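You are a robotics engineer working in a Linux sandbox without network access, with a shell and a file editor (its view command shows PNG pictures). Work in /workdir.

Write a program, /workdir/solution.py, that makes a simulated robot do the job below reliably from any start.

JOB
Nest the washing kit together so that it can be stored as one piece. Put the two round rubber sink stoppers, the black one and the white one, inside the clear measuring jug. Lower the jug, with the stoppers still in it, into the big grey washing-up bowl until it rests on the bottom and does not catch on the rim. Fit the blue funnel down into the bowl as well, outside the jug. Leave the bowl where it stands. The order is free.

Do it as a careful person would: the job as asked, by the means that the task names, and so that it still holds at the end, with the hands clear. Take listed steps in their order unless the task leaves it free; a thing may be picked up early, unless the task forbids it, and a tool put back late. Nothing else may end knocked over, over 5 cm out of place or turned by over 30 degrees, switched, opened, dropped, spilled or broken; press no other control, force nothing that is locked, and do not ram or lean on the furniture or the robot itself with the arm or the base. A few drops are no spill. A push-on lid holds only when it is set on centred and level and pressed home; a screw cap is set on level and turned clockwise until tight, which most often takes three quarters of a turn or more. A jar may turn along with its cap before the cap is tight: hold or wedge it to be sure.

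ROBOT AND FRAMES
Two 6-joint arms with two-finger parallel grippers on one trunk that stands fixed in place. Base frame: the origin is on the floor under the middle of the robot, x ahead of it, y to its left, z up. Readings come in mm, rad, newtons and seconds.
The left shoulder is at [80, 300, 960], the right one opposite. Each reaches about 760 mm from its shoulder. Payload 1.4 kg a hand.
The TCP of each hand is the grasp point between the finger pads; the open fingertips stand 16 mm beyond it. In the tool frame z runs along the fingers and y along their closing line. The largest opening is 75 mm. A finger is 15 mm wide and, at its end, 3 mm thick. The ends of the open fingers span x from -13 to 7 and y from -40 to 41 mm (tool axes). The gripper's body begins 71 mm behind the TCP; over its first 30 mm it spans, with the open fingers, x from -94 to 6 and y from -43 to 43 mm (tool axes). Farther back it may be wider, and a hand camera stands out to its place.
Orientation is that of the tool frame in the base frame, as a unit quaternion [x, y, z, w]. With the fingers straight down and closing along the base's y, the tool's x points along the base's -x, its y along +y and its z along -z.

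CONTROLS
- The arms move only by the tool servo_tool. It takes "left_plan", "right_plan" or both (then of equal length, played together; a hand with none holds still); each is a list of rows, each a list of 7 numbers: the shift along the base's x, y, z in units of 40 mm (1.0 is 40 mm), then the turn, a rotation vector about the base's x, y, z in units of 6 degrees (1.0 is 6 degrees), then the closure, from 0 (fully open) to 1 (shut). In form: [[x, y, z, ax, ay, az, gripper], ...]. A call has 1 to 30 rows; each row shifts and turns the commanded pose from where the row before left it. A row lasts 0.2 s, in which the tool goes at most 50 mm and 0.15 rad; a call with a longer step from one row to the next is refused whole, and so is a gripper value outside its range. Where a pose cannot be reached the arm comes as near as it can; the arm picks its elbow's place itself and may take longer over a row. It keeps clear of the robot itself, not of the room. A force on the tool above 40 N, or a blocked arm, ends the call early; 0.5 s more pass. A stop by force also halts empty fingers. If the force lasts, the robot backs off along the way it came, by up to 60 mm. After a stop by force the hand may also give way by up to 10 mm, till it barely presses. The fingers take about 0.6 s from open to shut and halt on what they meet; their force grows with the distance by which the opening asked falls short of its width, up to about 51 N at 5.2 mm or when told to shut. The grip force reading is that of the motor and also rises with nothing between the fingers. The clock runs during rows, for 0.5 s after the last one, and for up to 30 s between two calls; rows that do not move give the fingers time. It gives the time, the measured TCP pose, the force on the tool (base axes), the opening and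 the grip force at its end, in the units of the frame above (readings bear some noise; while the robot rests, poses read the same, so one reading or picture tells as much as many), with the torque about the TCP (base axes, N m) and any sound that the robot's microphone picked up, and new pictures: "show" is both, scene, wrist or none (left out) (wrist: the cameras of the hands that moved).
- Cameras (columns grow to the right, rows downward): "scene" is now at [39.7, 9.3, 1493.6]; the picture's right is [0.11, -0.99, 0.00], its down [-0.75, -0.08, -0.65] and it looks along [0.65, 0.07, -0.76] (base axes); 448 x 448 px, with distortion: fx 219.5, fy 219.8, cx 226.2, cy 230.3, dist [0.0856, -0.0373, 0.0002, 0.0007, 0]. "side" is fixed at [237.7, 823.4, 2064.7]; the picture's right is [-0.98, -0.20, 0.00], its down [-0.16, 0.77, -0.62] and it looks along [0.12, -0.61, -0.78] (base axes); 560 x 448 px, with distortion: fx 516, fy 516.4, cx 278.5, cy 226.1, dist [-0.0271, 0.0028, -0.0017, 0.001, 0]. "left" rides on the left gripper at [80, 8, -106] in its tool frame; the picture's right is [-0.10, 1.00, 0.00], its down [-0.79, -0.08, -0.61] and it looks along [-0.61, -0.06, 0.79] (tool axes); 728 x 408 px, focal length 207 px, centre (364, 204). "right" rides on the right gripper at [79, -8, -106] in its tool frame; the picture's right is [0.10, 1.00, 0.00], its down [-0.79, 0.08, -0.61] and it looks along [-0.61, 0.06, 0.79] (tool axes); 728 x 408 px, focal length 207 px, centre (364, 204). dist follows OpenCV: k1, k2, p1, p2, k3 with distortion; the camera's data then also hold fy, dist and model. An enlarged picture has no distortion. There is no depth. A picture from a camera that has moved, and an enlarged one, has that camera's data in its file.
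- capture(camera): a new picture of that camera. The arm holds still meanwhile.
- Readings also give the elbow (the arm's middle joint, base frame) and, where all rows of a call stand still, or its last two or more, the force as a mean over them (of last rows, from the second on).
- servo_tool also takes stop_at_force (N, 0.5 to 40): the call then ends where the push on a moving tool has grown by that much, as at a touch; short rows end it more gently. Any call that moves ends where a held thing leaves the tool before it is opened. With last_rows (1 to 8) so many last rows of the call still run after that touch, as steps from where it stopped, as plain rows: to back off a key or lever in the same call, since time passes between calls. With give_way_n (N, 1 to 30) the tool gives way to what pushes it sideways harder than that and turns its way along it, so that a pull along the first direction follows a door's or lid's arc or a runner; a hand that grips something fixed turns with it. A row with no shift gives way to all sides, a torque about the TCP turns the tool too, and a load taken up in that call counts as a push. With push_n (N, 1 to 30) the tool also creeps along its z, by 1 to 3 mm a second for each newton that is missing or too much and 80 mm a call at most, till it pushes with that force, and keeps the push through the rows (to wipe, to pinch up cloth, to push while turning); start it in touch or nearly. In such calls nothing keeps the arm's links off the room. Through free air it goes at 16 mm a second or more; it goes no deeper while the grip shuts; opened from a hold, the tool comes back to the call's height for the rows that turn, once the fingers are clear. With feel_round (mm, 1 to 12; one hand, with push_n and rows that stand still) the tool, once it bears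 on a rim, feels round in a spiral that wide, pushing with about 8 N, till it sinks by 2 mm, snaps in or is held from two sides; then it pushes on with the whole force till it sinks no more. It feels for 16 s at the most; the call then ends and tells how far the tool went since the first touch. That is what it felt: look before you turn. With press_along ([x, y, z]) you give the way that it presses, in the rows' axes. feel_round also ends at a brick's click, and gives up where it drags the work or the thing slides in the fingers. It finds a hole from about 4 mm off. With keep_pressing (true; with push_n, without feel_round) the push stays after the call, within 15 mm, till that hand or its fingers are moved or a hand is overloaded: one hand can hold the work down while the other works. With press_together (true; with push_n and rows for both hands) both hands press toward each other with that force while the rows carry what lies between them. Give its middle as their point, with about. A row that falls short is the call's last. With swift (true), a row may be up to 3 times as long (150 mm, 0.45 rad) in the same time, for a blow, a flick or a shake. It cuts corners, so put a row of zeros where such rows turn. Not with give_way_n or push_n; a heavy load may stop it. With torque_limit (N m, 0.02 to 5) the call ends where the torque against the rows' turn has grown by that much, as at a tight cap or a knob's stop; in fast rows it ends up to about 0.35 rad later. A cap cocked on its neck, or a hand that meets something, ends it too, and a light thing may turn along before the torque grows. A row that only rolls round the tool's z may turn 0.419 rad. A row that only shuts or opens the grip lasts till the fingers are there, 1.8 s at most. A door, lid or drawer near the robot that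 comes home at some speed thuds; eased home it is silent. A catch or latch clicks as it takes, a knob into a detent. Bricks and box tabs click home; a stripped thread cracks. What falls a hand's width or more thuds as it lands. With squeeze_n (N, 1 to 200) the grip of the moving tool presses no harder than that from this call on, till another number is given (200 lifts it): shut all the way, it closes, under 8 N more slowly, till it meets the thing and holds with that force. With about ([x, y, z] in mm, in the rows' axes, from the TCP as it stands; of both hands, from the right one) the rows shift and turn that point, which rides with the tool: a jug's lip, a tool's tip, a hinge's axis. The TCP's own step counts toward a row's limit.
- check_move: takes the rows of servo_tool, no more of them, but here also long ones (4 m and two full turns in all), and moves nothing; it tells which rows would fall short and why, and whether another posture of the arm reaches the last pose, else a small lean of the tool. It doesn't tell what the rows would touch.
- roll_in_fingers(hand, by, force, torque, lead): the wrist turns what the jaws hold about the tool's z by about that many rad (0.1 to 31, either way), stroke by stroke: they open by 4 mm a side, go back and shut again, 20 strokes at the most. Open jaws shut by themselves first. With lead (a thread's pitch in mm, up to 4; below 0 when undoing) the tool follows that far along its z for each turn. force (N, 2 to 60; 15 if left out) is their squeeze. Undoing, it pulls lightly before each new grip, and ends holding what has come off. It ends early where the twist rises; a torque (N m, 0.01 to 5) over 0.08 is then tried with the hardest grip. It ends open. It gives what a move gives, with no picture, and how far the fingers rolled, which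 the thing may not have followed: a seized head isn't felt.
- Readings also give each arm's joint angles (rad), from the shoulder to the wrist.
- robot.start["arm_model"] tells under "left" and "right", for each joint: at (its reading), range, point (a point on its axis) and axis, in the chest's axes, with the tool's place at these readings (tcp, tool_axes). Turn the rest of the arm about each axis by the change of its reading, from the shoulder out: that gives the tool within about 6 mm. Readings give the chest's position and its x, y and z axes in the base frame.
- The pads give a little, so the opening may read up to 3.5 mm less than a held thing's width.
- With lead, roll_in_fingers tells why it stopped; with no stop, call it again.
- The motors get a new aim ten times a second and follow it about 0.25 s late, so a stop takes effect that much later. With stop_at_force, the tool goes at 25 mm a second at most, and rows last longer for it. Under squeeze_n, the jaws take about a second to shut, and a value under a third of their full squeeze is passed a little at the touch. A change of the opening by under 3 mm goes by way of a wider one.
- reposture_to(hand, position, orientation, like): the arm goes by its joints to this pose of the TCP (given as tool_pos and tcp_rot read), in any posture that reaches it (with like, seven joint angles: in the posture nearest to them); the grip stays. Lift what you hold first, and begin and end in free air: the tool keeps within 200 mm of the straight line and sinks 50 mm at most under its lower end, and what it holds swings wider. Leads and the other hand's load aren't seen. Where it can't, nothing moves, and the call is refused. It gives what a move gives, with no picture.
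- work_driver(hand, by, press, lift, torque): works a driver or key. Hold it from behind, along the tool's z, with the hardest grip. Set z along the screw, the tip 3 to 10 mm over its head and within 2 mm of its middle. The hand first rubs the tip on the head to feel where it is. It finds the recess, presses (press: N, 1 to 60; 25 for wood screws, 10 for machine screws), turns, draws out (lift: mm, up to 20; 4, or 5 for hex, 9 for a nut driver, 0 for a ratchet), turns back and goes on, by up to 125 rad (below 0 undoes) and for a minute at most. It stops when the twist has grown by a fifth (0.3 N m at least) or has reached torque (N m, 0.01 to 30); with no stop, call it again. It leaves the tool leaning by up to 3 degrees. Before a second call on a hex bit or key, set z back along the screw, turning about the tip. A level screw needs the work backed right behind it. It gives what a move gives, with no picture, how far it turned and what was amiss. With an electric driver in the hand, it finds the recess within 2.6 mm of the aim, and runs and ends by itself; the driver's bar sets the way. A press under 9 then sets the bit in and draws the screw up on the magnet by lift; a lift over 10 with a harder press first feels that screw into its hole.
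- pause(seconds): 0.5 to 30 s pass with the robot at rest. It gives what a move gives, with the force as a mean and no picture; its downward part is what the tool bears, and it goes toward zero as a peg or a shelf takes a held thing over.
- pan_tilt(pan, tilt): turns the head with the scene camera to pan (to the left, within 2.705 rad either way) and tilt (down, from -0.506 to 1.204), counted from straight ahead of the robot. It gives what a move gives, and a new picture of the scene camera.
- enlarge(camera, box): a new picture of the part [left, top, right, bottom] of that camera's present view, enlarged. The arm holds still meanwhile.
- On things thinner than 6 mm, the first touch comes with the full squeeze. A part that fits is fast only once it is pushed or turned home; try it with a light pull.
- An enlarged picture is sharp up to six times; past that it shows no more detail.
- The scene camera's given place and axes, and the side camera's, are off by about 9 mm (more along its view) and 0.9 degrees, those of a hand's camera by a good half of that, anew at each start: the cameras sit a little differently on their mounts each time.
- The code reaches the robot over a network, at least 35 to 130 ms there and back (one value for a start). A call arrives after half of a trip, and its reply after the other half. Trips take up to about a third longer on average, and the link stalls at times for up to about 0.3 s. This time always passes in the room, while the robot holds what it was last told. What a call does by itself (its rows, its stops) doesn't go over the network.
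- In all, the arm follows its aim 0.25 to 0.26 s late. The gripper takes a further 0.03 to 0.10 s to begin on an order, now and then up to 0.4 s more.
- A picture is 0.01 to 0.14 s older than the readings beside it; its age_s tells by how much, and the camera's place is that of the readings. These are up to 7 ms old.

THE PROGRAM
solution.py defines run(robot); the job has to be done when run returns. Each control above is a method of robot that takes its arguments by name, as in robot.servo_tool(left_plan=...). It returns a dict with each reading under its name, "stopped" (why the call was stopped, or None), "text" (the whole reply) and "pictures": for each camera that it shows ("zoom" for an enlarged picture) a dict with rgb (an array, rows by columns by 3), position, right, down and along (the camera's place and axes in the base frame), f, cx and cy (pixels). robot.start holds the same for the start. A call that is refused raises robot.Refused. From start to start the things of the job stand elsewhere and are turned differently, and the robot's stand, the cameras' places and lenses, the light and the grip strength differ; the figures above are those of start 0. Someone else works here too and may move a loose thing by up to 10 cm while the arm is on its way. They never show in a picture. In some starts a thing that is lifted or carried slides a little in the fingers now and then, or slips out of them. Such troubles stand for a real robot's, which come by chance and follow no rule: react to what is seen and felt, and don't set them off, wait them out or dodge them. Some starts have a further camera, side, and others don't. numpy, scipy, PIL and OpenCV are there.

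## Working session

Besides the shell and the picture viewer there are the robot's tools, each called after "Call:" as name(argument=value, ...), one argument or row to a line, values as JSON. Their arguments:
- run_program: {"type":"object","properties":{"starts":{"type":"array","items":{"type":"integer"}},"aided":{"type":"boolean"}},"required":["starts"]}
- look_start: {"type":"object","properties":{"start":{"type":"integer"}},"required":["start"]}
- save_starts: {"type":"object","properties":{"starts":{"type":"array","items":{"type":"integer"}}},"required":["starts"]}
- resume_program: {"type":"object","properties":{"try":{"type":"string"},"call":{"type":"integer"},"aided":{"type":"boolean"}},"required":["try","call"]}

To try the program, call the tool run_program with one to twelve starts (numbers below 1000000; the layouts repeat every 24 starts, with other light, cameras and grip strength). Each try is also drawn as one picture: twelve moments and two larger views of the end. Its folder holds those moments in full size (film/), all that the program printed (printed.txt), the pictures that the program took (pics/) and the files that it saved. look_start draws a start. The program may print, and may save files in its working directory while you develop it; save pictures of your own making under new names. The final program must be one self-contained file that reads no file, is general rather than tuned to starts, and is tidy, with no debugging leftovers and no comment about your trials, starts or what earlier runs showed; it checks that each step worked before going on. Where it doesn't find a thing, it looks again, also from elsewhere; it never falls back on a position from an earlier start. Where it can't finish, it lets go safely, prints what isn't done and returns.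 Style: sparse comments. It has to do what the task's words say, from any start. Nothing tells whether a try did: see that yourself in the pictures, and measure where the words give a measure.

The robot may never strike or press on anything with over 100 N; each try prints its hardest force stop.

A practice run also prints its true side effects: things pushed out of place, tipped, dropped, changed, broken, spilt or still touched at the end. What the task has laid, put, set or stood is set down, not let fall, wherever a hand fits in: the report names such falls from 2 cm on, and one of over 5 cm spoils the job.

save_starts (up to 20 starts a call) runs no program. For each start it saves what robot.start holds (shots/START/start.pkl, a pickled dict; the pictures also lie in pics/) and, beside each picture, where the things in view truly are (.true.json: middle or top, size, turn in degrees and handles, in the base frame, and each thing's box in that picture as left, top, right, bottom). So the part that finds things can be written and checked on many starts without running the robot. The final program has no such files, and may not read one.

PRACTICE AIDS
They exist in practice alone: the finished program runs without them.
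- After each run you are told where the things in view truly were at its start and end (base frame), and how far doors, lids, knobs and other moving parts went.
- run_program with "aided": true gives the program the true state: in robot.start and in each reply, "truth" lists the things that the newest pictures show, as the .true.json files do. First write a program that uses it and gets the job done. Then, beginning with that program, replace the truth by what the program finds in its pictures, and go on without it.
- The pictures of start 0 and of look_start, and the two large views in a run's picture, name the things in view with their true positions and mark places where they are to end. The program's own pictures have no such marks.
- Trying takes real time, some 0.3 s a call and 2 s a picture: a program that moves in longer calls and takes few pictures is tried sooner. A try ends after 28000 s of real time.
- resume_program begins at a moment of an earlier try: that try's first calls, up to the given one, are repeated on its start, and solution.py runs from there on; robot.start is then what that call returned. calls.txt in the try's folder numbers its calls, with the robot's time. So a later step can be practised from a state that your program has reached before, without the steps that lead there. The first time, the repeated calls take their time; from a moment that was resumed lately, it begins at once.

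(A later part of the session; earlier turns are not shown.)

```bash
cd /workdir/dev; ls -la . src; cat build.sh; cat src/1_geometry.py src/2_vision.py
```

```text
.:
total 7172
drwxr-xr-x 3 agent agent    4096 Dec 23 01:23 .
drwxr-xr-x 7 agent agent    4096 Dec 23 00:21 ..
-rw-r--r-- 1 agent agent    1952 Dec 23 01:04 a.txt
-rw-r--r-- 1 agent agent    2487 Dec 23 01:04 b.txt
-rwxr-xr-x 1 agent agent     180 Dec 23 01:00 build.sh
-rw-r--r-- 1 agent agent     430 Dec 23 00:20 common.py
-rw-r--r-- 1 agent agent    4548 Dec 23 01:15 debug.py
-rw-r--r-- 1 agent agent    2461 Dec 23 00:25 exp.py
-rw-r--r-- 1 agent agent    1775 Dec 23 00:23 kin.py
-rw-r--r-- 1 agent agent   49353 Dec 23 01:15 main.py
-rw-r--r-- 1 agent agent     639 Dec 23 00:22 mont.py
-rw-r--r-- 1 agent agent    6380 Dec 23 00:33 shapes.py
-rw-r--r-- 1 agent agent     338 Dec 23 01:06 show.py
drwxr-xr-x 2 agent agent    4096 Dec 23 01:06 src
-rw-r--r-- 1 agent agent     951 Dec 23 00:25 t1.py
-rw-r--r-- 1 agent agent    1037 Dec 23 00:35 t2.py
-rw-r--r-- 1 agent agent    2060 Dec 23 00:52 t3.py
-rw-r--r-- 1 agent agent    1366 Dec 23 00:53 t4.py
-rw-r--r-- 1 agent agent    1560 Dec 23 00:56 t5.py
-rw-r--r-- 1 agent agent     968 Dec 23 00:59 t6.py
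-rw-r--r-- 1 agent agent     798 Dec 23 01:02 t7.py
-rw-r--r-- 1 agent agent     437 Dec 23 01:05 t8.py
-rw-r--r-- 1 agent agent    1237 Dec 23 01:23 ta.py
-rw-r--r-- 1 agent agent    1806 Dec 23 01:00 tp.py
-rw-r--r-- 1 agent agent    1523 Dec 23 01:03 tv.py
-rw-r--r-- 1 agent agent 4832270 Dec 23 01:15 v.png
-rw-r--r-- 1 agent agent 2350683 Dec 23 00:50 v2.png

src:
total 64
drwxr-xr-x 2 agent agent  4096 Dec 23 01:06 .
drwxr-xr-x 3 agent agent  4096 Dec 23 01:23 ..
-rw-r--r-- 1 agent agent  7052 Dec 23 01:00 1_geometry.py
-rw-r--r-- 1 agent agent 14491 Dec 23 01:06 2_vision.py
-rw-r--r-- 1 agent agent  4062 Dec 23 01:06 3_world.py
-rw-r--r-- 1 agent agent 10765 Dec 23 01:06 4_planning.py
-rw-r--r-- 1 agent agent 12983 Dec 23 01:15 5_job.py
#!/bin/bash
cd /workdir/dev
cat src/[0-9]_*.py > main.py
if [ "$1" = final ]; then cp main.py ../solution.py; elif [ "$1" = debug ]; then cat main.py debug.py > ../solution.py; fi
"""Nests the washing kit: the stoppers go into the jug, then the funnel and the jug into the bowl.

Lengths are in mm and angles in rad. A pose is a 4x4 matrix in the base frame. A thing's own frame
lies in the middle of its foot, with z up and x toward its handle, its tab or its long side.
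"""
import cv2
import numpy as np
from scipy.linalg import block_diag
from scipy.ndimage import gaussian_filter1d, maximum_filter
from scipy.spatial.transform import Rotation

DEG = np.pi / 180
COUNTER = 858.0
SIDE = {"left": 1.0, "right": -1.0}
BLACK, WHITE, JUG, FUNNEL, BOWL = "black stopper", "white stopper", "jug", "funnel", "bowl"
STOPPERS = (BLACK, WHITE)
THINGS = (BOWL, FUNNEL, JUG, BLACK, WHITE)
HEIGHT = {BLACK: 37, WHITE: 37, JUG: 145, FUNNEL: 125, BOWL: 150}
RADIUS = {BLACK: 31, WHITE: 31, JUG: 60, FUNNEL: 58, BOWL: 190}
FLOOR = 4.0


# Frames and the arm

def unit(v):
    return v / (np.linalg.norm(v, axis=-1, keepdims=True) + 1e-9)


def stack(*parts):
    return np.stack(np.broadcast_arrays(*parts), -1).astype(float)


def excess(x):
    return np.maximum(x, 0.0)


def turn(rotvec):
    rotvec = np.array(rotvec, float)
    return Rotation.from_rotvec(rotvec.reshape(-1, 3)).as_matrix().reshape(rotvec.shape + (3,))


def frame(position, rotation=np.eye(3)):
    position = np.asarray(position, float)
    pose = np.zeros(np.broadcast_shapes(position.shape[:-1], rotation.shape[:-2]) + (4, 4))
    pose[..., :3, :3], pose[..., :3, 3], pose[..., 3, 3] = rotation, position, 1
    return pose


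def upright(x, y, z, yaw):
    return frame(stack(x, y, z), turn(stack(0, 0, yaw)))


def moved(pose, shift, rotvec=(0, 0, 0)):
    return frame(pose[..., :3, 3] + shift, turn(rotvec) @ pose[..., :3, :3])


def difference(a, b):
    """The shift and the rotation vector that take pose a to pose b."""
    return np.r_[b[:3, 3] - a[:3, 3], Rotation.from_matrix(b[:3, :3] @ a[:3, :3].T).as_rotvec()]


def to_base(pose, points):
    return points @ np.swapaxes(pose[..., :3, :3], -1, -2) + pose[..., None, :3, 3]


def to_local(pose, points):
    return (points - pose[:3, 3]) @ pose[:3, :3]


def lean(pose):
    return np.arccos(np.clip(pose[..., 2, 2], -1, 1))


def yaw_of(pose):
    return np.arctan2(pose[1, 0], pose[0, 0])


def tool_pose(position, heading, tilt, bank=0.0):
    """Fingers down, raised by tilt toward the heading, and banked about the heading."""
    angles = stack(heading, bank, np.pi - tilt)
    rotation = Rotation.from_euler("ZXY", angles.reshape(-1, 3)).as_matrix()
    return frame(position, rotation.reshape(angles.shape + (3,)))


def tool_numbers(pose):
    heading, bank, pitch = Rotation.from_matrix(pose[:3, :3]).as_euler("ZXY")
    return np.r_[pose[:3, 3], heading, np.pi - pitch % (2 * np.pi), bank]


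def bearing(hand, position):
    return np.arctan2(position[..., 1] - 300 * SIDE[hand], position[..., 0] - 60)


def strain(hand, pose):
    """How far a tool pose goes past the arm's comfortable stretch and joint ranges."""
    upper, fore, link, elbow_offset = 264.0, 252.3, 73.8, 0.2404
    x, y, z = (pose[..., :3, i] for i in range(3))
    wrist = pose[..., :3, 3] - 43.9 * x - 166.4 * z - [60, 300 * SIDE[hand], 960]
    swing = np.arctan2(wrist[..., 1], wrist[..., 0])
    out, across = stack(np.cos(swing), np.sin(swing), 0), stack(-np.sin(swing), np.cos(swing), 0)
    pitch = np.arctan2((z * out).sum(-1), z[..., 2]) % (2 * np.pi)
    far = np.hypot(wrist[..., 0], wrist[..., 1]) - 20 - link * np.sin(pitch)
    high = wrist[..., 2] - link * np.cos(pitch)
    stretch = np.hypot(far, high)
    bend = np.arccos(np.clip((stretch**2 - upper**2 - fore**2) / (2 * upper * fore), -1, 0.95))
    shoulder = np.arctan2(far, high) - np.arctan2(fore * np.sin(bend), upper + fore * np.cos(bend))
    flex = pitch - shoulder - bend - elbow_offset
    wag = np.arcsin(np.clip((z * across).sum(-1), -1, 1))
    roll = np.arctan2((x * across).sum(-1), (y * across).sum(-1))
    joints = stack(bend - 2.6, -1.3 - shoulder, abs(flex) - 1.42, abs(wag) - 1.2, abs(roll) - 1.9)
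    return excess(np.concatenate([stretch[..., None] - 500, 200 * joints], -1))


# Solids

def line(a, b, n):
    return np.linspace(np.array(a, float), np.array(b, float), n + 1)


def arc(radius, z, start, end, n):
    angle = np.linspace(start, end, n + 1)
    return stack(radius * np.cos(angle), radius * np.sin(angle), z)


def chain(radius, *corners):
    """Overlapping balls (x, y, z, radius) along a broken line."""
    pieces = [line(a, b, int(np.linalg.norm(np.subtract(a, b)) / (1.7 * radius)) + 1)[1:]
              for a, b in zip(corners, corners[1:])]
    return stack(*np.vstack([corners[0], *pieces]).T, radius)


def ring(radius, z, ball):
    return stack(*arc(radius - ball, z, 0, 2 * np.pi, int(3.5 * radius / ball) - 3)[1:].T, ball)


def hand_balls(opening):
    balls = [chain(33, (-44, 0, -105), (-44, 0, -240)), chain(12, (0, 0, -118), (72, 0, -118))]
    for k in (-1, 1):
        y = k * opening / 2
        balls += [chain(4, (3, y, 12), (3, y + 3 * k, -12), (3, y + 21 * k, -56)),
                  chain(6, (-8, y - k, 2), (-41, y + 5 * k, -29), (-82, y + 18 * k, -48)),
                  chain(10, (-4, 8 * k, -71), (-4, 37 * k, -71), (-84, 37 * k, -71), (-84, 8 * k, -71)),
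                  chain(18, (88, 9 * k, -118))]
    return np.vstack(balls)


def thing_balls(name):
    if name == JUG:
        return np.vstack([ring(51, 8, 8), ring(55, 50, 16), ring(58, 95, 16), ring(60, 135, 10),
                          chain(10, (88, 0, 38), (90, 0, 130)), chain(8, (-64, 0, 137))])
    if name == FUNNEL:
        return np.vstack([ring(58, 8, 8), chain(10, (68, 0, 10)), chain(26, (0, 0, 40))])
    return ring(31, 7, 7)


def profile_distance(r, z, *corners):
    best = np.inf
    for (r0, z0), (r1, z1) in zip(corners, corners[1:]):
        dr, dz = r1 - r0, z1 - z0
        t = np.clip(((r - r0) * dr + (z - z0) * dz) / (dr * dr + dz * dz), 0, 1)
        best = np.minimum(best, (r - r0 - t * dr) ** 2 + (z - z0 - t * dz) ** 2)
    return np.sqrt(best)


def beyond_bowl_rim(x, y):
    x, y = abs(x) - 95.7, abs(y) - 75.7
    return np.hypot(excess(x), excess(y)) + np.minimum(np.maximum(x, y), 0) - 84.3


def distance(name, pose, points):
    x, y, z = np.moveaxis(to_local(pose, points), -1, 0)
    if name == BOWL:
        return profile_distance(beyond_bowl_rim(x, y), z, (-170, 2), (-41, 2), (-16, 148), (-2, 146)) - 2
    r = np.sqrt(x * x + y * y)
    if name == JUG:
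        wall = profile_distance(r, z, (0, 2.5), (49.3, 2.5), (58.7, 143.5)) - 1.5
        handle = np.hypot(profile_distance(x, z, (66, 135), (94, 132), (93, 34)), excess(abs(y) - 6)) - 4
        spout = np.hypot(profile_distance(x, z, (-62, 125), (-69, 142)), excess(abs(y) - 10)) - 3
        return np.minimum(wall, np.minimum(handle, spout))
    if name == FUNNEL:
        tab = np.hypot(profile_distance(x, z, (55, 2), (73, 2)), excess(abs(y) - 6)) - 4
        return np.minimum(profile_distance(r, z, (0, 5), (51, 5), (3, 70), (0, 119)) - 6.5, tab)
    return profile_distance(r, z, (23, 7), (0, 7), (0, 29)) - 8


# Outlines, as short pieces (n, 2, 3) in a thing's frame, seen from a point in that frame

def pieces(*lines):
    return np.vstack([np.stack([points[:-1], points[1:]], 1) for points in lines])


def limb_angle(eye, r0, z0, r1, z1):
    radius = r0 + (r1 - r0) / (z1 - z0) * (eye[2] - z0)
    return np.arccos(np.clip(radius / (np.hypot(*eye[:2]) + 1e-9), -1, 1))


def limbs(eye, r0, z0, r1, z1, n):
    near, half = np.arctan2(eye[1], eye[0]), limb_angle(eye, r0, z0, r1, z1)
    return [line(a, b, n) for a, b in zip(arc(r0, z0, near - half, near + half, 1),
                                          arc(r1, z1, near - half, near + half, 1))]


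def stopper_outline(eye):
    near, half = np.arctan2(eye[1], eye[0]), limb_angle(eye, 31, 0, 31, 1)
    return pieces(arc(30.7, 8.9, near - half, near + half, 18), arc(30.7, 12.7, near + half, near + 2.7, 8),
                  arc(30.7, 12.7, near - 2.7, near - half, 8), arc(8.6, 36.5, near + 1.3, near + 5, 8),
                  arc(8.6, 31.6, near - 1.5, near + 1.5, 6))


def funnel_outline(eye):
    near, half = np.arctan2(eye[1], eye[0]), limb_angle(eye, 57, 0, 57, 1)
    cone = limb_angle(eye, 50, 15, 13.5, 65)
    return pieces(arc(57.5, 0, near - half, near + half, 24), arc(57.5, 6.4, near + half, near + cone, 3),
                  arc(57.5, 6.4, near - cone, near - half, 3), *limbs(eye, 50, 15, 13.5, 65, 10),
                  *limbs(eye, 7.7, 85, 6.1, 122, 7), arc(6.1, 125, near + 1.6, near + 4.7, 4))


def jug_outline(eye):
    near, half = np.arctan2(eye[1], eye[0]), limb_angle(eye, 50.7, 5, 58.2, 115)
    angle = np.r_[-np.pi:-2.6:9j, np.linspace(-2.6, 2.6, 40)[1:-1], 2.6:np.pi:9j]
    radius = 59.5 + 12 * np.exp(-((np.pi - abs(angle)) / 0.31) ** 2)
    across = unit(np.array([-eye[1], eye[0] - 95, 0]))
    edge = np.sign(across) * [1, 6.7, 0] + 3 * across
    handle = [line([92.8, 0, 45], [95.2, 0, 110], 7) + k * edge for k in (-1, 1)]
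    handle += [line([63, 9.7 * k, 0], [81, 9.7 * k, 0], 4) + [0, 0, 131 - 2.5 * k * np.sign(eye[1])]
               for k in (-1, 1)]
    return pieces(stack(radius * np.cos(angle), radius * np.sin(angle), 144.5),
                  arc(50.5, 0, near - half + 0.15, near + half - 0.15, 20), arc(47.8, 4, near + 2, near + 4.3, 8),
                  *limbs(eye, 50.7, 5, 58.2, 115, 14), *handle)


def bowl_edge(inset, z):
    corners = [arc(84.3 - inset, z, k * np.pi / 2, (k + 1) * np.pi / 2, 8) + [95.7 * sx, 75.7 * sy, 0]
               for k, (sx, sy) in enumerate(((1, 1), (-1, 1), (-1, -1), (1, -1)))]
    return pieces(*corners, *(line(corners[k - 1][-1], corners[k][0], 9) for k in range(4)))


def bowl_outline(eye):
    rim = bowl_edge(0, 150)
    outward = np.cross(unit(rim[:, 1] - rim[:, 0]), [0, 0, 1])
    facing = (unit((eye - rim[:, 0]) * [1, 1, 0]) * outward).sum(1)
    return np.vstack([rim[facing < -0.1], bowl_edge(0, 141)[facing > 0.2], bowl_edge(17.5, 150),
                      bowl_edge(40, 1)[facing > 0.4]])


def finger_outline(opening):
    z = np.array([9.8, -1.2, -11.2, -18.2, -27.2, -37.2, -48.2])
    thickness = np.array([2.57, 4.65, 6.4, 8.76, 12.8, 16.9, 21.7])
    lines, w = [], opening / 2
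    for k in (-1, 1):
        back = stack(7, k * (w + thickness), z)
        lines += [line(a, b, 3) for a, b in zip(back, back[1:])]
        lines += [line([-4, k * (w - 1.54), 8.8], [-40, k * (w + 1.27), -25.2], 12),
                  line([7, k * (w + 0.2), 12.8], [7, k * (w + 2), 12.8], 2)]
    return pieces(*lines)


def hand_blocks(opening):
    """Convex lumps, as corner points in the tool frame, that block the hand camera's view."""
    finger = np.array([[7, 0, 13], [7, 3, 13], [-3, -1, 13], [7, 7, -11], [7, 22, -48], [7, 27, -62],
                       [7, 0, -62], [-45, 0, -25], [-88, 0, -62], [-88, 27, -62]])
    body = np.array([[x, y, z] for x in (6, -94) for y in (-52, 52) for z in (-55, -110)])
    return [(finger + [0, opening / 2, 0]) * [1, k, 1] for k in (-1, 1)] + [body]


OUTLINE = {BLACK: stopper_outline, WHITE: stopper_outline, FUNNEL: funnel_outline, JUG: jug_outline,
           BOWL: bowl_outline}


# Pictures

def camera_pose(picture):
    return frame(picture["position"], np.array([picture["right"], picture["down"], picture["along"]]).T)


def blur(image, sigma):
    return cv2.GaussianBlur(image, (0, 0), sigma)


def sample(image, pixels):
    grid = pixels.reshape(-1, pixels.shape[-2], 2).astype(np.float32)
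    return cv2.remap(image, grid, None, cv2.INTER_LINEAR).reshape(pixels.shape[:-1] + image.shape[2:])


class View:
    """A picture without distortion, its camera's pose, and which parts of it are unobstructed."""

    def __init__(self, picture, pose):
        self.rgb = picture["rgb"].astype(np.float32)
        self.pose, self.focal = pose, picture["f"]
        self.middle = np.array([picture["cx"], picture["cy"]]) - 0.5
        self.free = np.pad(np.ones(np.subtract(self.rgb.shape[:2], 8), np.float32), 4)
        self.bowl = None

    def project(self, points):
        local = to_local(self.pose, points)
        return np.clip(self.middle + self.focal * local[..., :2] / np.maximum(local[..., 2:], 0.01), -1e4, 1e4)

    def scale(self, point):
        """The mm that a pixel spans at a point."""
        return max(to_local(self.pose, point)[2], 60) / self.focal

    def block(self, points):
        hull = cv2.convexHull(self.project(points).astype(np.int32))
        cv2.fillConvexPoly(self.free, hull, 0)
        cv2.polylines(self.free, [hull], True, 0, int(self.focal / 40) + 1)

    def shows(self, points):
        shown = sample(self.free, self.project(points)) > 0.5
        if self.bowl is not None:
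            local, eye = to_local(self.bowl, points), to_local(self.bowl, self.pose[:3, 3])
            share = np.clip((150 - local[..., 2:]) / np.maximum(eye[2] - local[..., 2:], 1), 0, 1)
            start, crossing = (beyond_bowl_rim(p[..., 0], p[..., 1]) for p in (local, local + share * (eye - local)))
            shown &= (local[..., 2] > 150) | np.where(start < -17, crossing < -19, crossing > 2)
        return shown

    def colours(self, pose, points):
        points = to_base(pose, points)
        return sample(self.rgb, self.project(points))[self.shows(points)]


class Edges:
    """Matches an outline to the edges in a view."""

    def __init__(self, view, outline, blue=False):
        self.view, self.outline = view, outline
        self.grey = view.rgb[..., 2] - view.rgb[..., 0] if blue else view.rgb.mean(2)
        self.slopes = {}

    def slope(self, sigma):
        """The picture's gradient at one scale, in units of its noise."""
        if sigma not in self.slopes:
            band = blur(self.grey, sigma) - blur(self.grey, 4 * sigma)
            gradient = np.dstack(np.gradient(band)[::-1])
            self.slopes[sigma] = gradient / np.float32(5 * np.percentile(abs(gradient), 30) + 0.2 / sigma)
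        return self.slopes[sigma]

    def shape(self, pose):
        return self.outline(to_local(pose, self.view.pose[:3, 3]))

    def trace(self, pose, shape):
        a, b = to_base(pose, shape[:, 0]), to_base(pose, shape[:, 1])
        u, v = self.view.project(a), self.view.project(b)
        return (a + b) / 2, (u + v) / 2, v - u, unit(v - u)[..., ::-1] * [1, -1]

    def score(self, pose, shape, sigma, slack=(0,)):
        """The share of the visible outline that lies on an edge of the right direction."""
        points, pixels, _, normal = self.trace(pose, shape)
        support = 0
        for offset in slack:
            gradient = sample(self.slope(sigma), pixels + offset * normal)
            across = (gradient * normal).sum(-1) ** 2
            support = np.maximum(support, across / (12 * (gradient**2).sum(-1) - 11 * across + 1))
        shown = self.view.shows(points)
        return (support * shown).sum(-1) / np.maximum(shown.sum(-1), 0.4 * len(shape))

    def fit(self, pose, doubt, reach):
        """Draws the outline onto edges up to reach pixels away. Gives the pose and its covariance."""
        origin, prior = pose, np.linalg.inv(doubt)
        offsets = np.arange(-reach - 3, reach + 3.1, 0.5)
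        along = np.linspace(-0.4, 0.4, 5)[:, None, None, None]
        for width in np.geomspace(max(reach / 2, 1.5), 1, 6):
            points, pixels, tangent, normal = self.trace(pose, self.shape(pose))
            grid = pixels[:, None] + normal[:, None] * offsets[:, None]
            profile = sample(self.grey, grid + tangent[:, None] * along).mean(0)
            edge = 2 * abs(gaussian_filter1d(profile, 1.6, axis=1, order=1))
            peak = (edge == maximum_filter(edge, (1, 3))) & (sample(self.view.free, grid) > 0.5)
            strength = peak * self.view.shows(points)[:, None] * edge**2 / (edge**2 + 3) * np.sqrt(edge / (edge + 10))
            shifts = self.view.project(points + np.eye(3)[:, None]) - self.view.project(points)
            gain = (shifts * normal).sum(-1).T
            jacobian = np.hstack([gain, np.cross(points - pose[:3, 3], gain)])
            step, drift = np.zeros(6), difference(origin, pose)
            for _ in range(5):
                weight = strength * np.exp(-0.5 * ((offsets - (jacobian @ step)[:, None]) / width) ** 2)
                mass = weight.sum(1)
                weighted = jacobian.T * mass / (mass + 0.08) / width**2
                information = weighted @ jacobian + prior
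                step = np.linalg.solve(information, weighted @ (weight @ offsets / (mass + 1e-9)) - prior @ drift)
            pose = moved(pose, step[:3], step[3:])
        return pose, np.linalg.inv(information)

    def scan(self, pose, span, step, count, round_part=False):
        """The best-matching places in the level square about a pose."""
        steps = np.arange(-span, span + 0.1, step)
        shifts = stack(steps[:, None], steps, 0)
        shape, spin = self.shape(pose), np.zeros(shifts.shape[:2])
        if round_part:
            shape = shape[np.hypot(*shape[:, 0, :2].T) < 61]
            ray = self.view.pose[:3, 3] - pose[:3, 3]
            spin = np.arctan2(ray[1] - shifts[..., 1], ray[0] - shifts[..., 0]) - np.arctan2(ray[1], ray[0])
        poses = moved(pose, shifts, stack(0, 0, spin))
        sigma = round(max(1.2, 0.8 * step / self.view.scale(pose[:3, 3])), 1)
        scores = np.array([self.score(row, shape, sigma) for row in poses])
        peaks = scores == maximum_filter(scores, 5)
        return poses[peaks][np.argsort(-scores[peaks])[:count]]

    def probe(self, pose, doubt, sigma):
        """The best-matching poses among many that are drawn about an expected one."""
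        steps = np.random.default_rng(0).standard_normal((3000, 6)) @ np.linalg.cholesky(doubt).T
        shape = self.shape(pose)

        def best(centre, tries, count):
            poses = moved(centre, tries[:, :3], tries[:, 3:])
            return poses[np.argsort(-self.score(poses, shape, sigma))[:count]]

        return [pose] + [best(rough, steps[:200] / 5, 1)[0] for rough in best(pose, steps, 7)]


def spread(*deviations):
    return np.diag(np.square(deviations, dtype=float))


def blueness(colours):
    return (colours[..., 2] - colours[..., 0]) / (colours[..., 2] + 10)


def looks_like(view, name, pose):
    if name == FUNNEL:
        colours = view.colours(pose, np.vstack([arc(r, 55 - r, 0, 6, 12) for r in (10, 25, 40)]))
        return len(colours) == 0 or np.percentile(blueness(colours), 60) > 0.3
    if name in STOPPERS:
        rings = ([view.colours(pose, arc(r, 12, 0, 6.2, 40)) for r in radii]
                 for radii in ((16, 20, 24, 26), (36, 38, 40, 46, 52)))
        disc, around = (np.array([np.median(c, 0) for c in group if len(c) > 4]) for group in rings)
        if not len(disc) or not len(around) or np.ptp(disc.mean(0)) > 0.25 * disc.mean() + 6:
            return False
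        disc, around = disc.mean(1), around.mean(1)
        return disc.max() < 0.9 * around.max() if name == BLACK else disc.min() > 1.08 * around.max()
    return True


def best_turn(edges, name, pose):
    """Turns the jug or the funnel about its axis till its handle or its tab matches."""
    view = edges.view
    poses = pose @ upright(0, 0, 0, np.arange(180) * 2 * DEG)
    if name == FUNNEL:
        tabs = to_base(poses, np.array([[65, 0, 2.0], [70, 0, 2]]))
        blue = (blueness(sample(view.rgb, view.project(tabs))) > 0.4).all(1)
        blue = gaussian_filter1d(np.where(view.shows(tabs).all(1), blue, 0.6), 3, mode="wrap")
        away = np.linalg.norm(tabs[:, 0] - view.pose[:3, 3], axis=1)
        return poses[np.argmax(blue - 0.6 * np.maximum(np.roll(blue, 12), np.roll(blue, -12)) + away / 5000)]
    sigma = round(max(1.0, 0.8 / view.scale(pose[:3, 3])), 1)
    return max(poses, key=lambda p: edges.score(p, edges.shape(p), sigma, (-sigma, 0, sigma)))


def detect(view, name, guess, doubt, span=0):
    """A thing's pose, covariance and score: as expected, or anywhere within span and turned any way."""
    edges = Edges(view, OUTLINE[name], blue=name == FUNNEL)
    scale = view.scale(to_base(guess, np.array([0, 0, HEIGHT[name] / 2]))[0])
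    step = 6.0 if name == BOWL else 2.5
    reach = np.clip((4 if name == BOWL else 2) * step / scale, 5, 18)
    if not span:
        starts = edges.probe(guess, doubt, round(max(1.2, 0.6 * step / scale), 1))
    elif name == BOWL:
        starts = [edges.scan(guess @ upright(0, 0, 0, k * 12 * DEG), span, step, 1)[0] for k in range(15)]
    else:
        starts = edges.scan(guess, span, step, 8, round_part=True)
    best = (guess, doubt, 0.0)
    for pose in starts:
        pose, covariance = edges.fit(pose, 3 * doubt, reach)
        if not looks_like(view, name, pose):
            continue
        if span and name in (JUG, FUNNEL):
            pose, covariance = edges.fit(best_turn(edges, name, pose), 3 * doubt, reach / 2)
        sigma = round(max(1.0, 0.4 / scale), 1)
        score = edges.score(pose, edges.shape(pose), sigma, (-sigma, 0, sigma))
        if score > best[2]:
            best = (pose, covariance, score)
    return best


def camera_offset(view, opening):
    """How far from their true place a hand's camera sees its fingers, and how well they match."""
    edges = Edges(view, lambda eye: finger_outline(opening))
    poses = [edges.fit(edges.scan(frame([0, 0, z]), 14, 1, 1)[0], spread(6, 6, 6, 0.007, 0.007, 0.007),
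                       view.focal / 30)[0] for z in (-8, 0, 8)]
    scores = edges.score(np.array(poses), finger_outline(opening), 1.0)
    return poses[scores.argmax()][:3, 3], scores.max()
```

```bash
cd /workdir/dev; cat src/3_world.py src/4_planning.py
```

```text
# What is known of the room

class World:
    """A Kalman filter over the things' poses and over the errors in the head's and the hands' poses."""

    STANDING = spread(150, 150, 0.5, 0.003, 0.003, 2)

    def __init__(self):
        hand = spread(5, 5, 9, 0.05, 0.05, 0.05)
        self.covariance = block_diag(spread(7, 7, 8, 0.014, 0.014, 0.014), hand, hand, *[self.STANDING] * 5)
        self.blocks = {name: slice(6 * i, 6 * i + 6) for i, name in enumerate(("scene", *SIDE, *THINGS))}
        self.errors = {eye: np.zeros(6) for eye in ("scene", *SIDE)}
        self.things = {}
        self.in_jug = set()
        self.postures = {}

    def corrected(self, eye, pose):
        error = self.errors[eye]
        return frame(pose[..., :3, 3] + error[:3], pose[..., :3, :3] @ turn(error[3:]))

    def as_read(self, eye, pose):
        error = self.errors[eye]
        return frame(pose[..., :3, 3] - error[:3], pose[..., :3, :3] @ turn(-error[3:]))

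    def place(self, name, pose, doubt=STANDING):
        block = self.blocks[name]
        self.covariance[block] = self.covariance[:, block] = 0
        self.covariance[block, block] = doubt
        self.things[name] = pose

    def stand(self, name, pose):
        """Takes a thing to stand upright somewhere about a pose, on the counter or in the bowl."""
        self.things[name] = pose
        height = COUNTER + FLOOR * (name != BOWL and self.in_bowl(name))
        self.place(name, upright(*pose[:2, 3], height, yaw_of(pose)))

    def drift(self, hand, reading):
        """An arm's error changes with its posture."""
        change = difference(self.postures.get(hand, reading), reading) * [1, 1, 1, 200, 200, 200]
        size = min(np.linalg.norm(change) / 200, 1) + 0.03
        self.covariance[self.blocks[hand], self.blocks[hand]] += size * spread(3, 3, 4, 0.015, 0.015, 0.015)
        self.postures[hand] = reading

    def sensitivity(self, eye, reading, name):
        mount = self.corrected(eye, reading)
        lever = np.cross(np.eye(3), self.things[name][:3, 3] - mount[:3, 3])
        matrix = np.zeros((6, len(self.covariance)))
        matrix[:, self.blocks[name]] = np.eye(6)
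        matrix[:, self.blocks[eye]] = np.hstack([-np.eye(6, 3), np.vstack([lever, -np.eye(3)]) @ mount[:3, :3]])
        return matrix

    def doubt(self, eye, reading, name):
        matrix = self.sensitivity(eye, reading, name)
        return matrix @ self.covariance @ matrix.T

    def observe(self, eye, reading, name, pose, noise):
        """Takes in a sighting, unless it is too far from what is known."""
        matrix = self.sensitivity(eye, reading, name)
        surprise = difference(self.things[name], pose)
        weight = np.linalg.inv(self.doubt(eye, reading, name) + noise)
        if surprise @ weight @ surprise > 36:
            return False
        gain = self.covariance @ matrix.T @ weight
        self.covariance -= gain @ matrix @ self.covariance
        change = gain @ surprise
        for key, block in self.blocks.items():
            if key in self.errors:
                self.errors[key] += change[block]
            elif key in self.things:
                self.things[key] = moved(self.things[key], *change[block].reshape(2, 3))
        return True

    def in_bowl(self, name):
        x, y, _ = to_local(self.things[BOWL], self.things[name][:3, 3])
        return beyond_bowl_rim(x, y) < -30

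    def stock_distance(self, points):
        """The distance from the strip behind the kit, where other things stand."""
        bowl = self.things[BOWL][:3, 3]
        result = np.inf
        for side, height in ((1, 190), (-1, 110)):
            front = max([bowl[0] + 115] + [pose[0, 3] + RADIUS[name] + 12 for name, pose in self.things.items()
                                           if side * (pose[1, 3] - bowl[1]) > 170])
            outside = stack(front - points[..., 0], 200 - side * (points[..., 1] - bowl[1]),
                            points[..., 2] - COUNTER - height)
            result = np.minimum(result, outside.max(-1))
        return result


# Planning

def minimise(cost, low, high, size=70, rounds=60):
    """Differential evolution over a cost that takes many candidates at once."""
    random = np.random.default_rng(0)
    crowd = random.uniform(low, high, (size, len(low)))
    costs = cost(crowd)
    for _ in range(rounds):
        good = crowd[np.argsort(costs)[random.integers(0, size // 4, size)]]
        a, b = crowd[random.integers(0, size, (2, size))]
        trial = np.clip(crowd + random.uniform(0.4, 0.9, (size, 1)) * (good - crowd + a - b), low, high)
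        trial_costs = cost(trial)
        better = trial_costs < costs
        crowd[better], costs[better] = trial[better], trial_costs[better]
    return crowd[costs.argmin()], costs.min()


class Space:
    """The room that one hand, and what it carries, has among the things."""

    def __init__(self, world, hand, opening, load=None, ignore=()):
        self.world, self.hand, self.load = world, hand, load
        self.things = {n: pose for n, pose in world.things.items() if n != load and n not in ignore}
        self.own = hand_balls(opening)
        self.carried = thing_balls(load) if load else np.zeros((0, 4))
        self.radii = np.r_[self.own[:, 3], self.carried[:, 3]]

    def centres(self, pose, grip):
        centres = to_base(pose, self.own[:, :3])
        if self.load:
            centres = np.concatenate([centres, to_base(pose @ grip, self.carried[:, :3])], -2)
        return centres

    def gaps(self, pose, grip=None):
        """Each ball's distance from the counter, from the stock behind the kit and from each thing."""
        centres = self.centres(pose, grip)
        gaps = [centres[..., 2] - COUNTER, self.world.stock_distance(centres)]
        gaps += [distance(name, where, centres) for name, where in self.things.items()]
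        return np.stack(gaps, -2) - self.radii

    def overreach(self, pose):
        return strain(self.hand, self.world.as_read(self.hand, pose))

    def cost(self, pose, grip=None, wanted=24.0, least=7.0):
        gaps = self.gaps(pose, grip).min(-1)
        crowding = 0.1 * excess(wanted - gaps) ** 2 + 4 * excess(least - gaps) ** 2
        return crowding.sum(-1) + (self.overreach(pose) ** 2).sum(-1)

    def allows(self, poses, grip=None, least=0.0):
        return self.gaps(poses, grip).min() > least and self.overreach(poses).max() < 12

    def route(self, start, goal, grip=None):
        """A smooth way between two tool poses that keeps clear of things, or None."""
        a, b = tool_numbers(start), tool_numbers(goal)
        least = min(self.gaps(np.array([start, goal]), grip).min() - 3, 3)
        count = int(np.clip(np.linalg.norm(a[:3] - b[:3]) / 12, 8, 28))
        guesses = [line(a, b, count)]
        tops = np.array([a, b])
        tops[:, 2] += excess(175 - self.gaps(np.array([start, goal]), grip)[:, 0].min(-1))
        over = np.vstack([line(a, tops[0], 9), line(*tops, 16)[1:-1], line(tops[1], b, 9)])
        for path in guesses + [over]:
            if path is over or self.gaps(self.poses(path), grip).min() > least - 6:
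                path = self.relax(path, grip)
                dense = self.poses(np.vstack([line(p, q, 3)[1:] for p, q in zip(path, path[1:])]))
                if self.allows(dense, grip, least):
                    return dense
        return None

    @staticmethod
    def poses(path):
        return tool_pose(path[..., :3], path[..., 3], path[..., 4], path[..., 5])

    def trouble(self, path, grip):
        poses = self.poses(path)
        tipping = excess(lean(poses @ grip) - 12 * DEG) if self.load else 0 * path[..., 0]
        crowding = excess(32 - self.gaps(poses, grip).min(-2)) ** 2 / 32
        return np.concatenate([crowding, 6 * self.overreach(poses), 40 * tipping[..., None]], -1)

    def relax(self, path, grip):
        """Damped least squares on a path's inner points: short, smooth, clear and within reach."""
        scale = np.array([1, 1, 1, 200, 200, 400.0])
        count = len(path)
        smooth = np.vstack([0.5 * np.diff(np.eye(count), axis=0), np.diff(np.eye(count), 2, axis=0)])
        stiffness = smooth.T @ smooth
        nudges = np.vstack([np.zeros(6), np.diag(0.5 / scale)])[:, None]

        def total(p):
            return ((smooth @ p * scale) ** 2).sum() + (self.trouble(p[1:-1], grip) ** 2).sum()

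        damping, cost = 3.0, total(path)
        for _ in range(50):
            trouble = self.trouble(path[1:-1] + nudges, grip)
            slope = np.moveaxis(trouble[1:] - trouble[0], 0, 1) / 0.5
            normal = block_diag(*slope @ slope.swapaxes(1, 2)) + np.kron(stiffness[1:-1, 1:-1], np.eye(6))
            pull = (slope @ trouble[0][..., None])[..., 0] + (stiffness @ path * scale)[1:-1]
            step = np.linalg.solve(normal + damping * np.eye(len(normal)), -pull.ravel()).reshape(-1, 6)
            if abs(step).max() < 0.1:
                break
            trial = path.copy()
            trial[1:-1] += step * min(1, 12 / abs(step).max()) / scale
            trial_cost = total(trial)
            if trial_cost < cost:
                path, cost, damping = trial, trial_cost, damping / 2
            else:
                damping *= 5
        return path


OPEN = {BLACK: 40.0, WHITE: 40.0, FUNNEL: 40.0, JUG: 32.0}
RELEASE = {BLACK: 26.0, WHITE: 26.0, FUNNEL: 32.0, JUG: 26.0}


def drawn_back(pose, slant, length):
    """The tool withdrawn in the plane between its fingers: upward at slant 0, along them at 1."""
    return moved(pose, length * unit(stack(0, 0, 1 - slant) - slant[..., None] * pose[..., :3, 2]))


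def grasp_pose(name, thing, heading, tilt, side):
    """The tool on a stopper's knob, on the funnel's spout, or across one side of the jug's rim."""
    if name in STOPPERS:
        return tool_pose(to_base(thing, np.array([0, 0, 34.0]))[0], heading, tilt) @ frame([1, 0, -4])
    if name == FUNNEL:
        return tool_pose(to_base(thing, np.array([0, 0, 112.0]))[0], heading, tilt)
    rim = upright(*to_base(thing, np.array([0, 0, 132.0]))[0], heading) @ frame(stack(6, 58 * side, 0))
    return tool_pose(rim[..., :3, 3], heading, tilt, -3 * DEG * side)


def place_in_bowl(world, hand, name, grip, x, y, swing, slant):
    """The tool pose that stands a thing at (x, y) from the bowl's middle, the way out, and their cost."""
    spot = world.things[BOWL][:3, 3] + stack(x, y, FLOOR)
    pose = np.linalg.inv(grip)
    heading = np.arctan2(-pose[..., 0, 1], pose[..., 1, 1])
    pose = upright(*np.moveaxis(spot, -1, 0), bearing(hand, spot) + swing - heading) @ pose
    away = drawn_back(pose, slant, 36)
    empty = Space(world, hand, RELEASE[name], ignore=[name])
    loaded = Space(world, hand, 14, name)
    cost = empty.cost(pose) + empty.cost(away) + 10 * swing**2
    cost += loaded.cost(moved(pose, [0, 0, 26]), grip, least=11)
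    higher = moved(pose, [0, 0, 90])
    cost += 0.02 * (excess(empty.overreach(higher) - 25) ** 2).sum(-1)
    if not any(world.in_bowl(other) for other in (JUG, FUNNEL) if other != name):
        cost -= 0.7 * SIDE[hand] * (x + y)
    return pose, away, cost


BOWL_BOUNDS = np.array([[-80, -80, -50 * DEG, 0], [80, 80, 50 * DEG, 1]])


def plan_grasp(world, hand, name):
    """The poses from which to come in and in which to grip, chosen with the setting down in mind."""
    thing = world.things[name]
    others = Space(world, hand, OPEN[name], ignore=[name])
    own = hand_balls(OPEN[name])

    def build(values, side):
        swing, tilt, slant, *place = np.moveaxis(values, -1, 0)
        pose = grasp_pose(name, thing, bearing(hand, thing[:3, 3]) + swing, tilt, side)
        before = drawn_back(pose, slant, 40)
        cost = others.cost(pose) + others.cost(before) + others.cost(moved(pose, [0, 0, 30]))
        gap = (distance(name, thing, to_base(pose, own[:, :3])) - own[:, 3]).min(-1)
        cost += 2 * excess(10 - gap) ** 2 * (name == JUG) + 10 * swing**2 + 20 * tilt + 5 * (slant - 0.5) ** 2
        if place:
            cost += place_in_bowl(world, hand, name, np.linalg.inv(pose) @ thing, *place)[2]
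        else:
            mouth = world.things[JUG][:3, 3] + [0, 0, HEIGHT[JUG]]
            entering = tool_pose(mouth, bearing(hand, mouth), tilt + 12 * DEG)
            cost += 0.02 * (others.overreach(entering) ** 2).sum(-1)
        return before, pose, cost

    bounds = np.array([[-60 * DEG, 20 * DEG, 0], [60 * DEG, 85 * DEG, 1]])
    if name not in STOPPERS:
        bounds = np.hstack([bounds, BOWL_BOUNDS])
    options = []
    for side, half in [(s, h) for s in (-1, 1) for h in (0, 1)] if name == JUG else [(0, None)]:
        limits = bounds.copy()
        if half is not None:
            limits[half, 0] = 0
        options.append(build(minimise(lambda v: build(v, side)[2], *limits, size=48, rounds=40)[0], side))
    before, pose, _ = min(options, key=lambda option: option[2])
    return before, pose


def plan_release(world, hand, name, grip):
    """The pose in which to let go of a held thing, and the one to which to withdraw."""
    if name not in STOPPERS:
        def build(values):
            return place_in_bowl(world, hand, name, grip, *np.moveaxis(values, -1, 0))

        return build(minimise(lambda v: build(v)[2], *BOWL_BOUNDS, size=48, rounds=35)[0])[:2]

    jug = world.things[JUG][:3, 3]
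    space = Space(world, hand, RELEASE[name], name)
    floor = FLOOR + HEIGHT[name] * len(world.in_jug)

    def build(values):
        x, y, z, swing, tilt = np.moveaxis(values, -1, 0)
        pose = tool_pose(jug + stack(x, y, z), bearing(hand, jug) + swing, tilt) @ frame(-grip[:3, 3])
        return pose, space.cost(pose, grip, 10, 5) + z + 10 * swing**2 + 30 * lean(pose @ grip) ** 2

    low, high = [-25, -25, floor + 2, -40 * DEG, 5 * DEG], [25, 25, 130, 40 * DEG, 80 * DEG]
    pose = build(minimise(lambda v: build(v)[1], low, high, size=48, rounds=50)[0])[0]
    return pose, drawn_back(pose, np.array(0.3), 12)


def plan_vantage(space, camera, name, near, grip=None):
    """A pose close to a given one from which the hand's camera sees a thing well."""
    thing = space.world.things[name]
    points = to_base(thing, OUTLINE[name](to_local(thing, np.array([0, 0, 1200.0])))[::3, 0])
    camera.free = blur(cv2.erode(camera.free, np.ones((25, 25))), 10)
    centre = tool_numbers(near)[:5]

    def cost(values):
        pose = tool_pose(values[:, :3], values[:, 3], values[:, 4])
        shown = sample(camera.free, camera.project(to_base(np.linalg.inv(pose), points))).mean(-1)
        detour = np.linalg.norm((values - centre) * [1, 1, 1, 130, 130], axis=1)
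        return space.cost(pose, grip, 45, 30) + 500 * (1 - shown) ** 2 + 0.4 * detour

    values = minimise(cost, centre - [200, 150, 30, 0.7, 0.7], centre + [50, 150, 200, 0.7, 0.4], 48, 30)[0]
    return tool_pose(values[:3], *values[3:])
```

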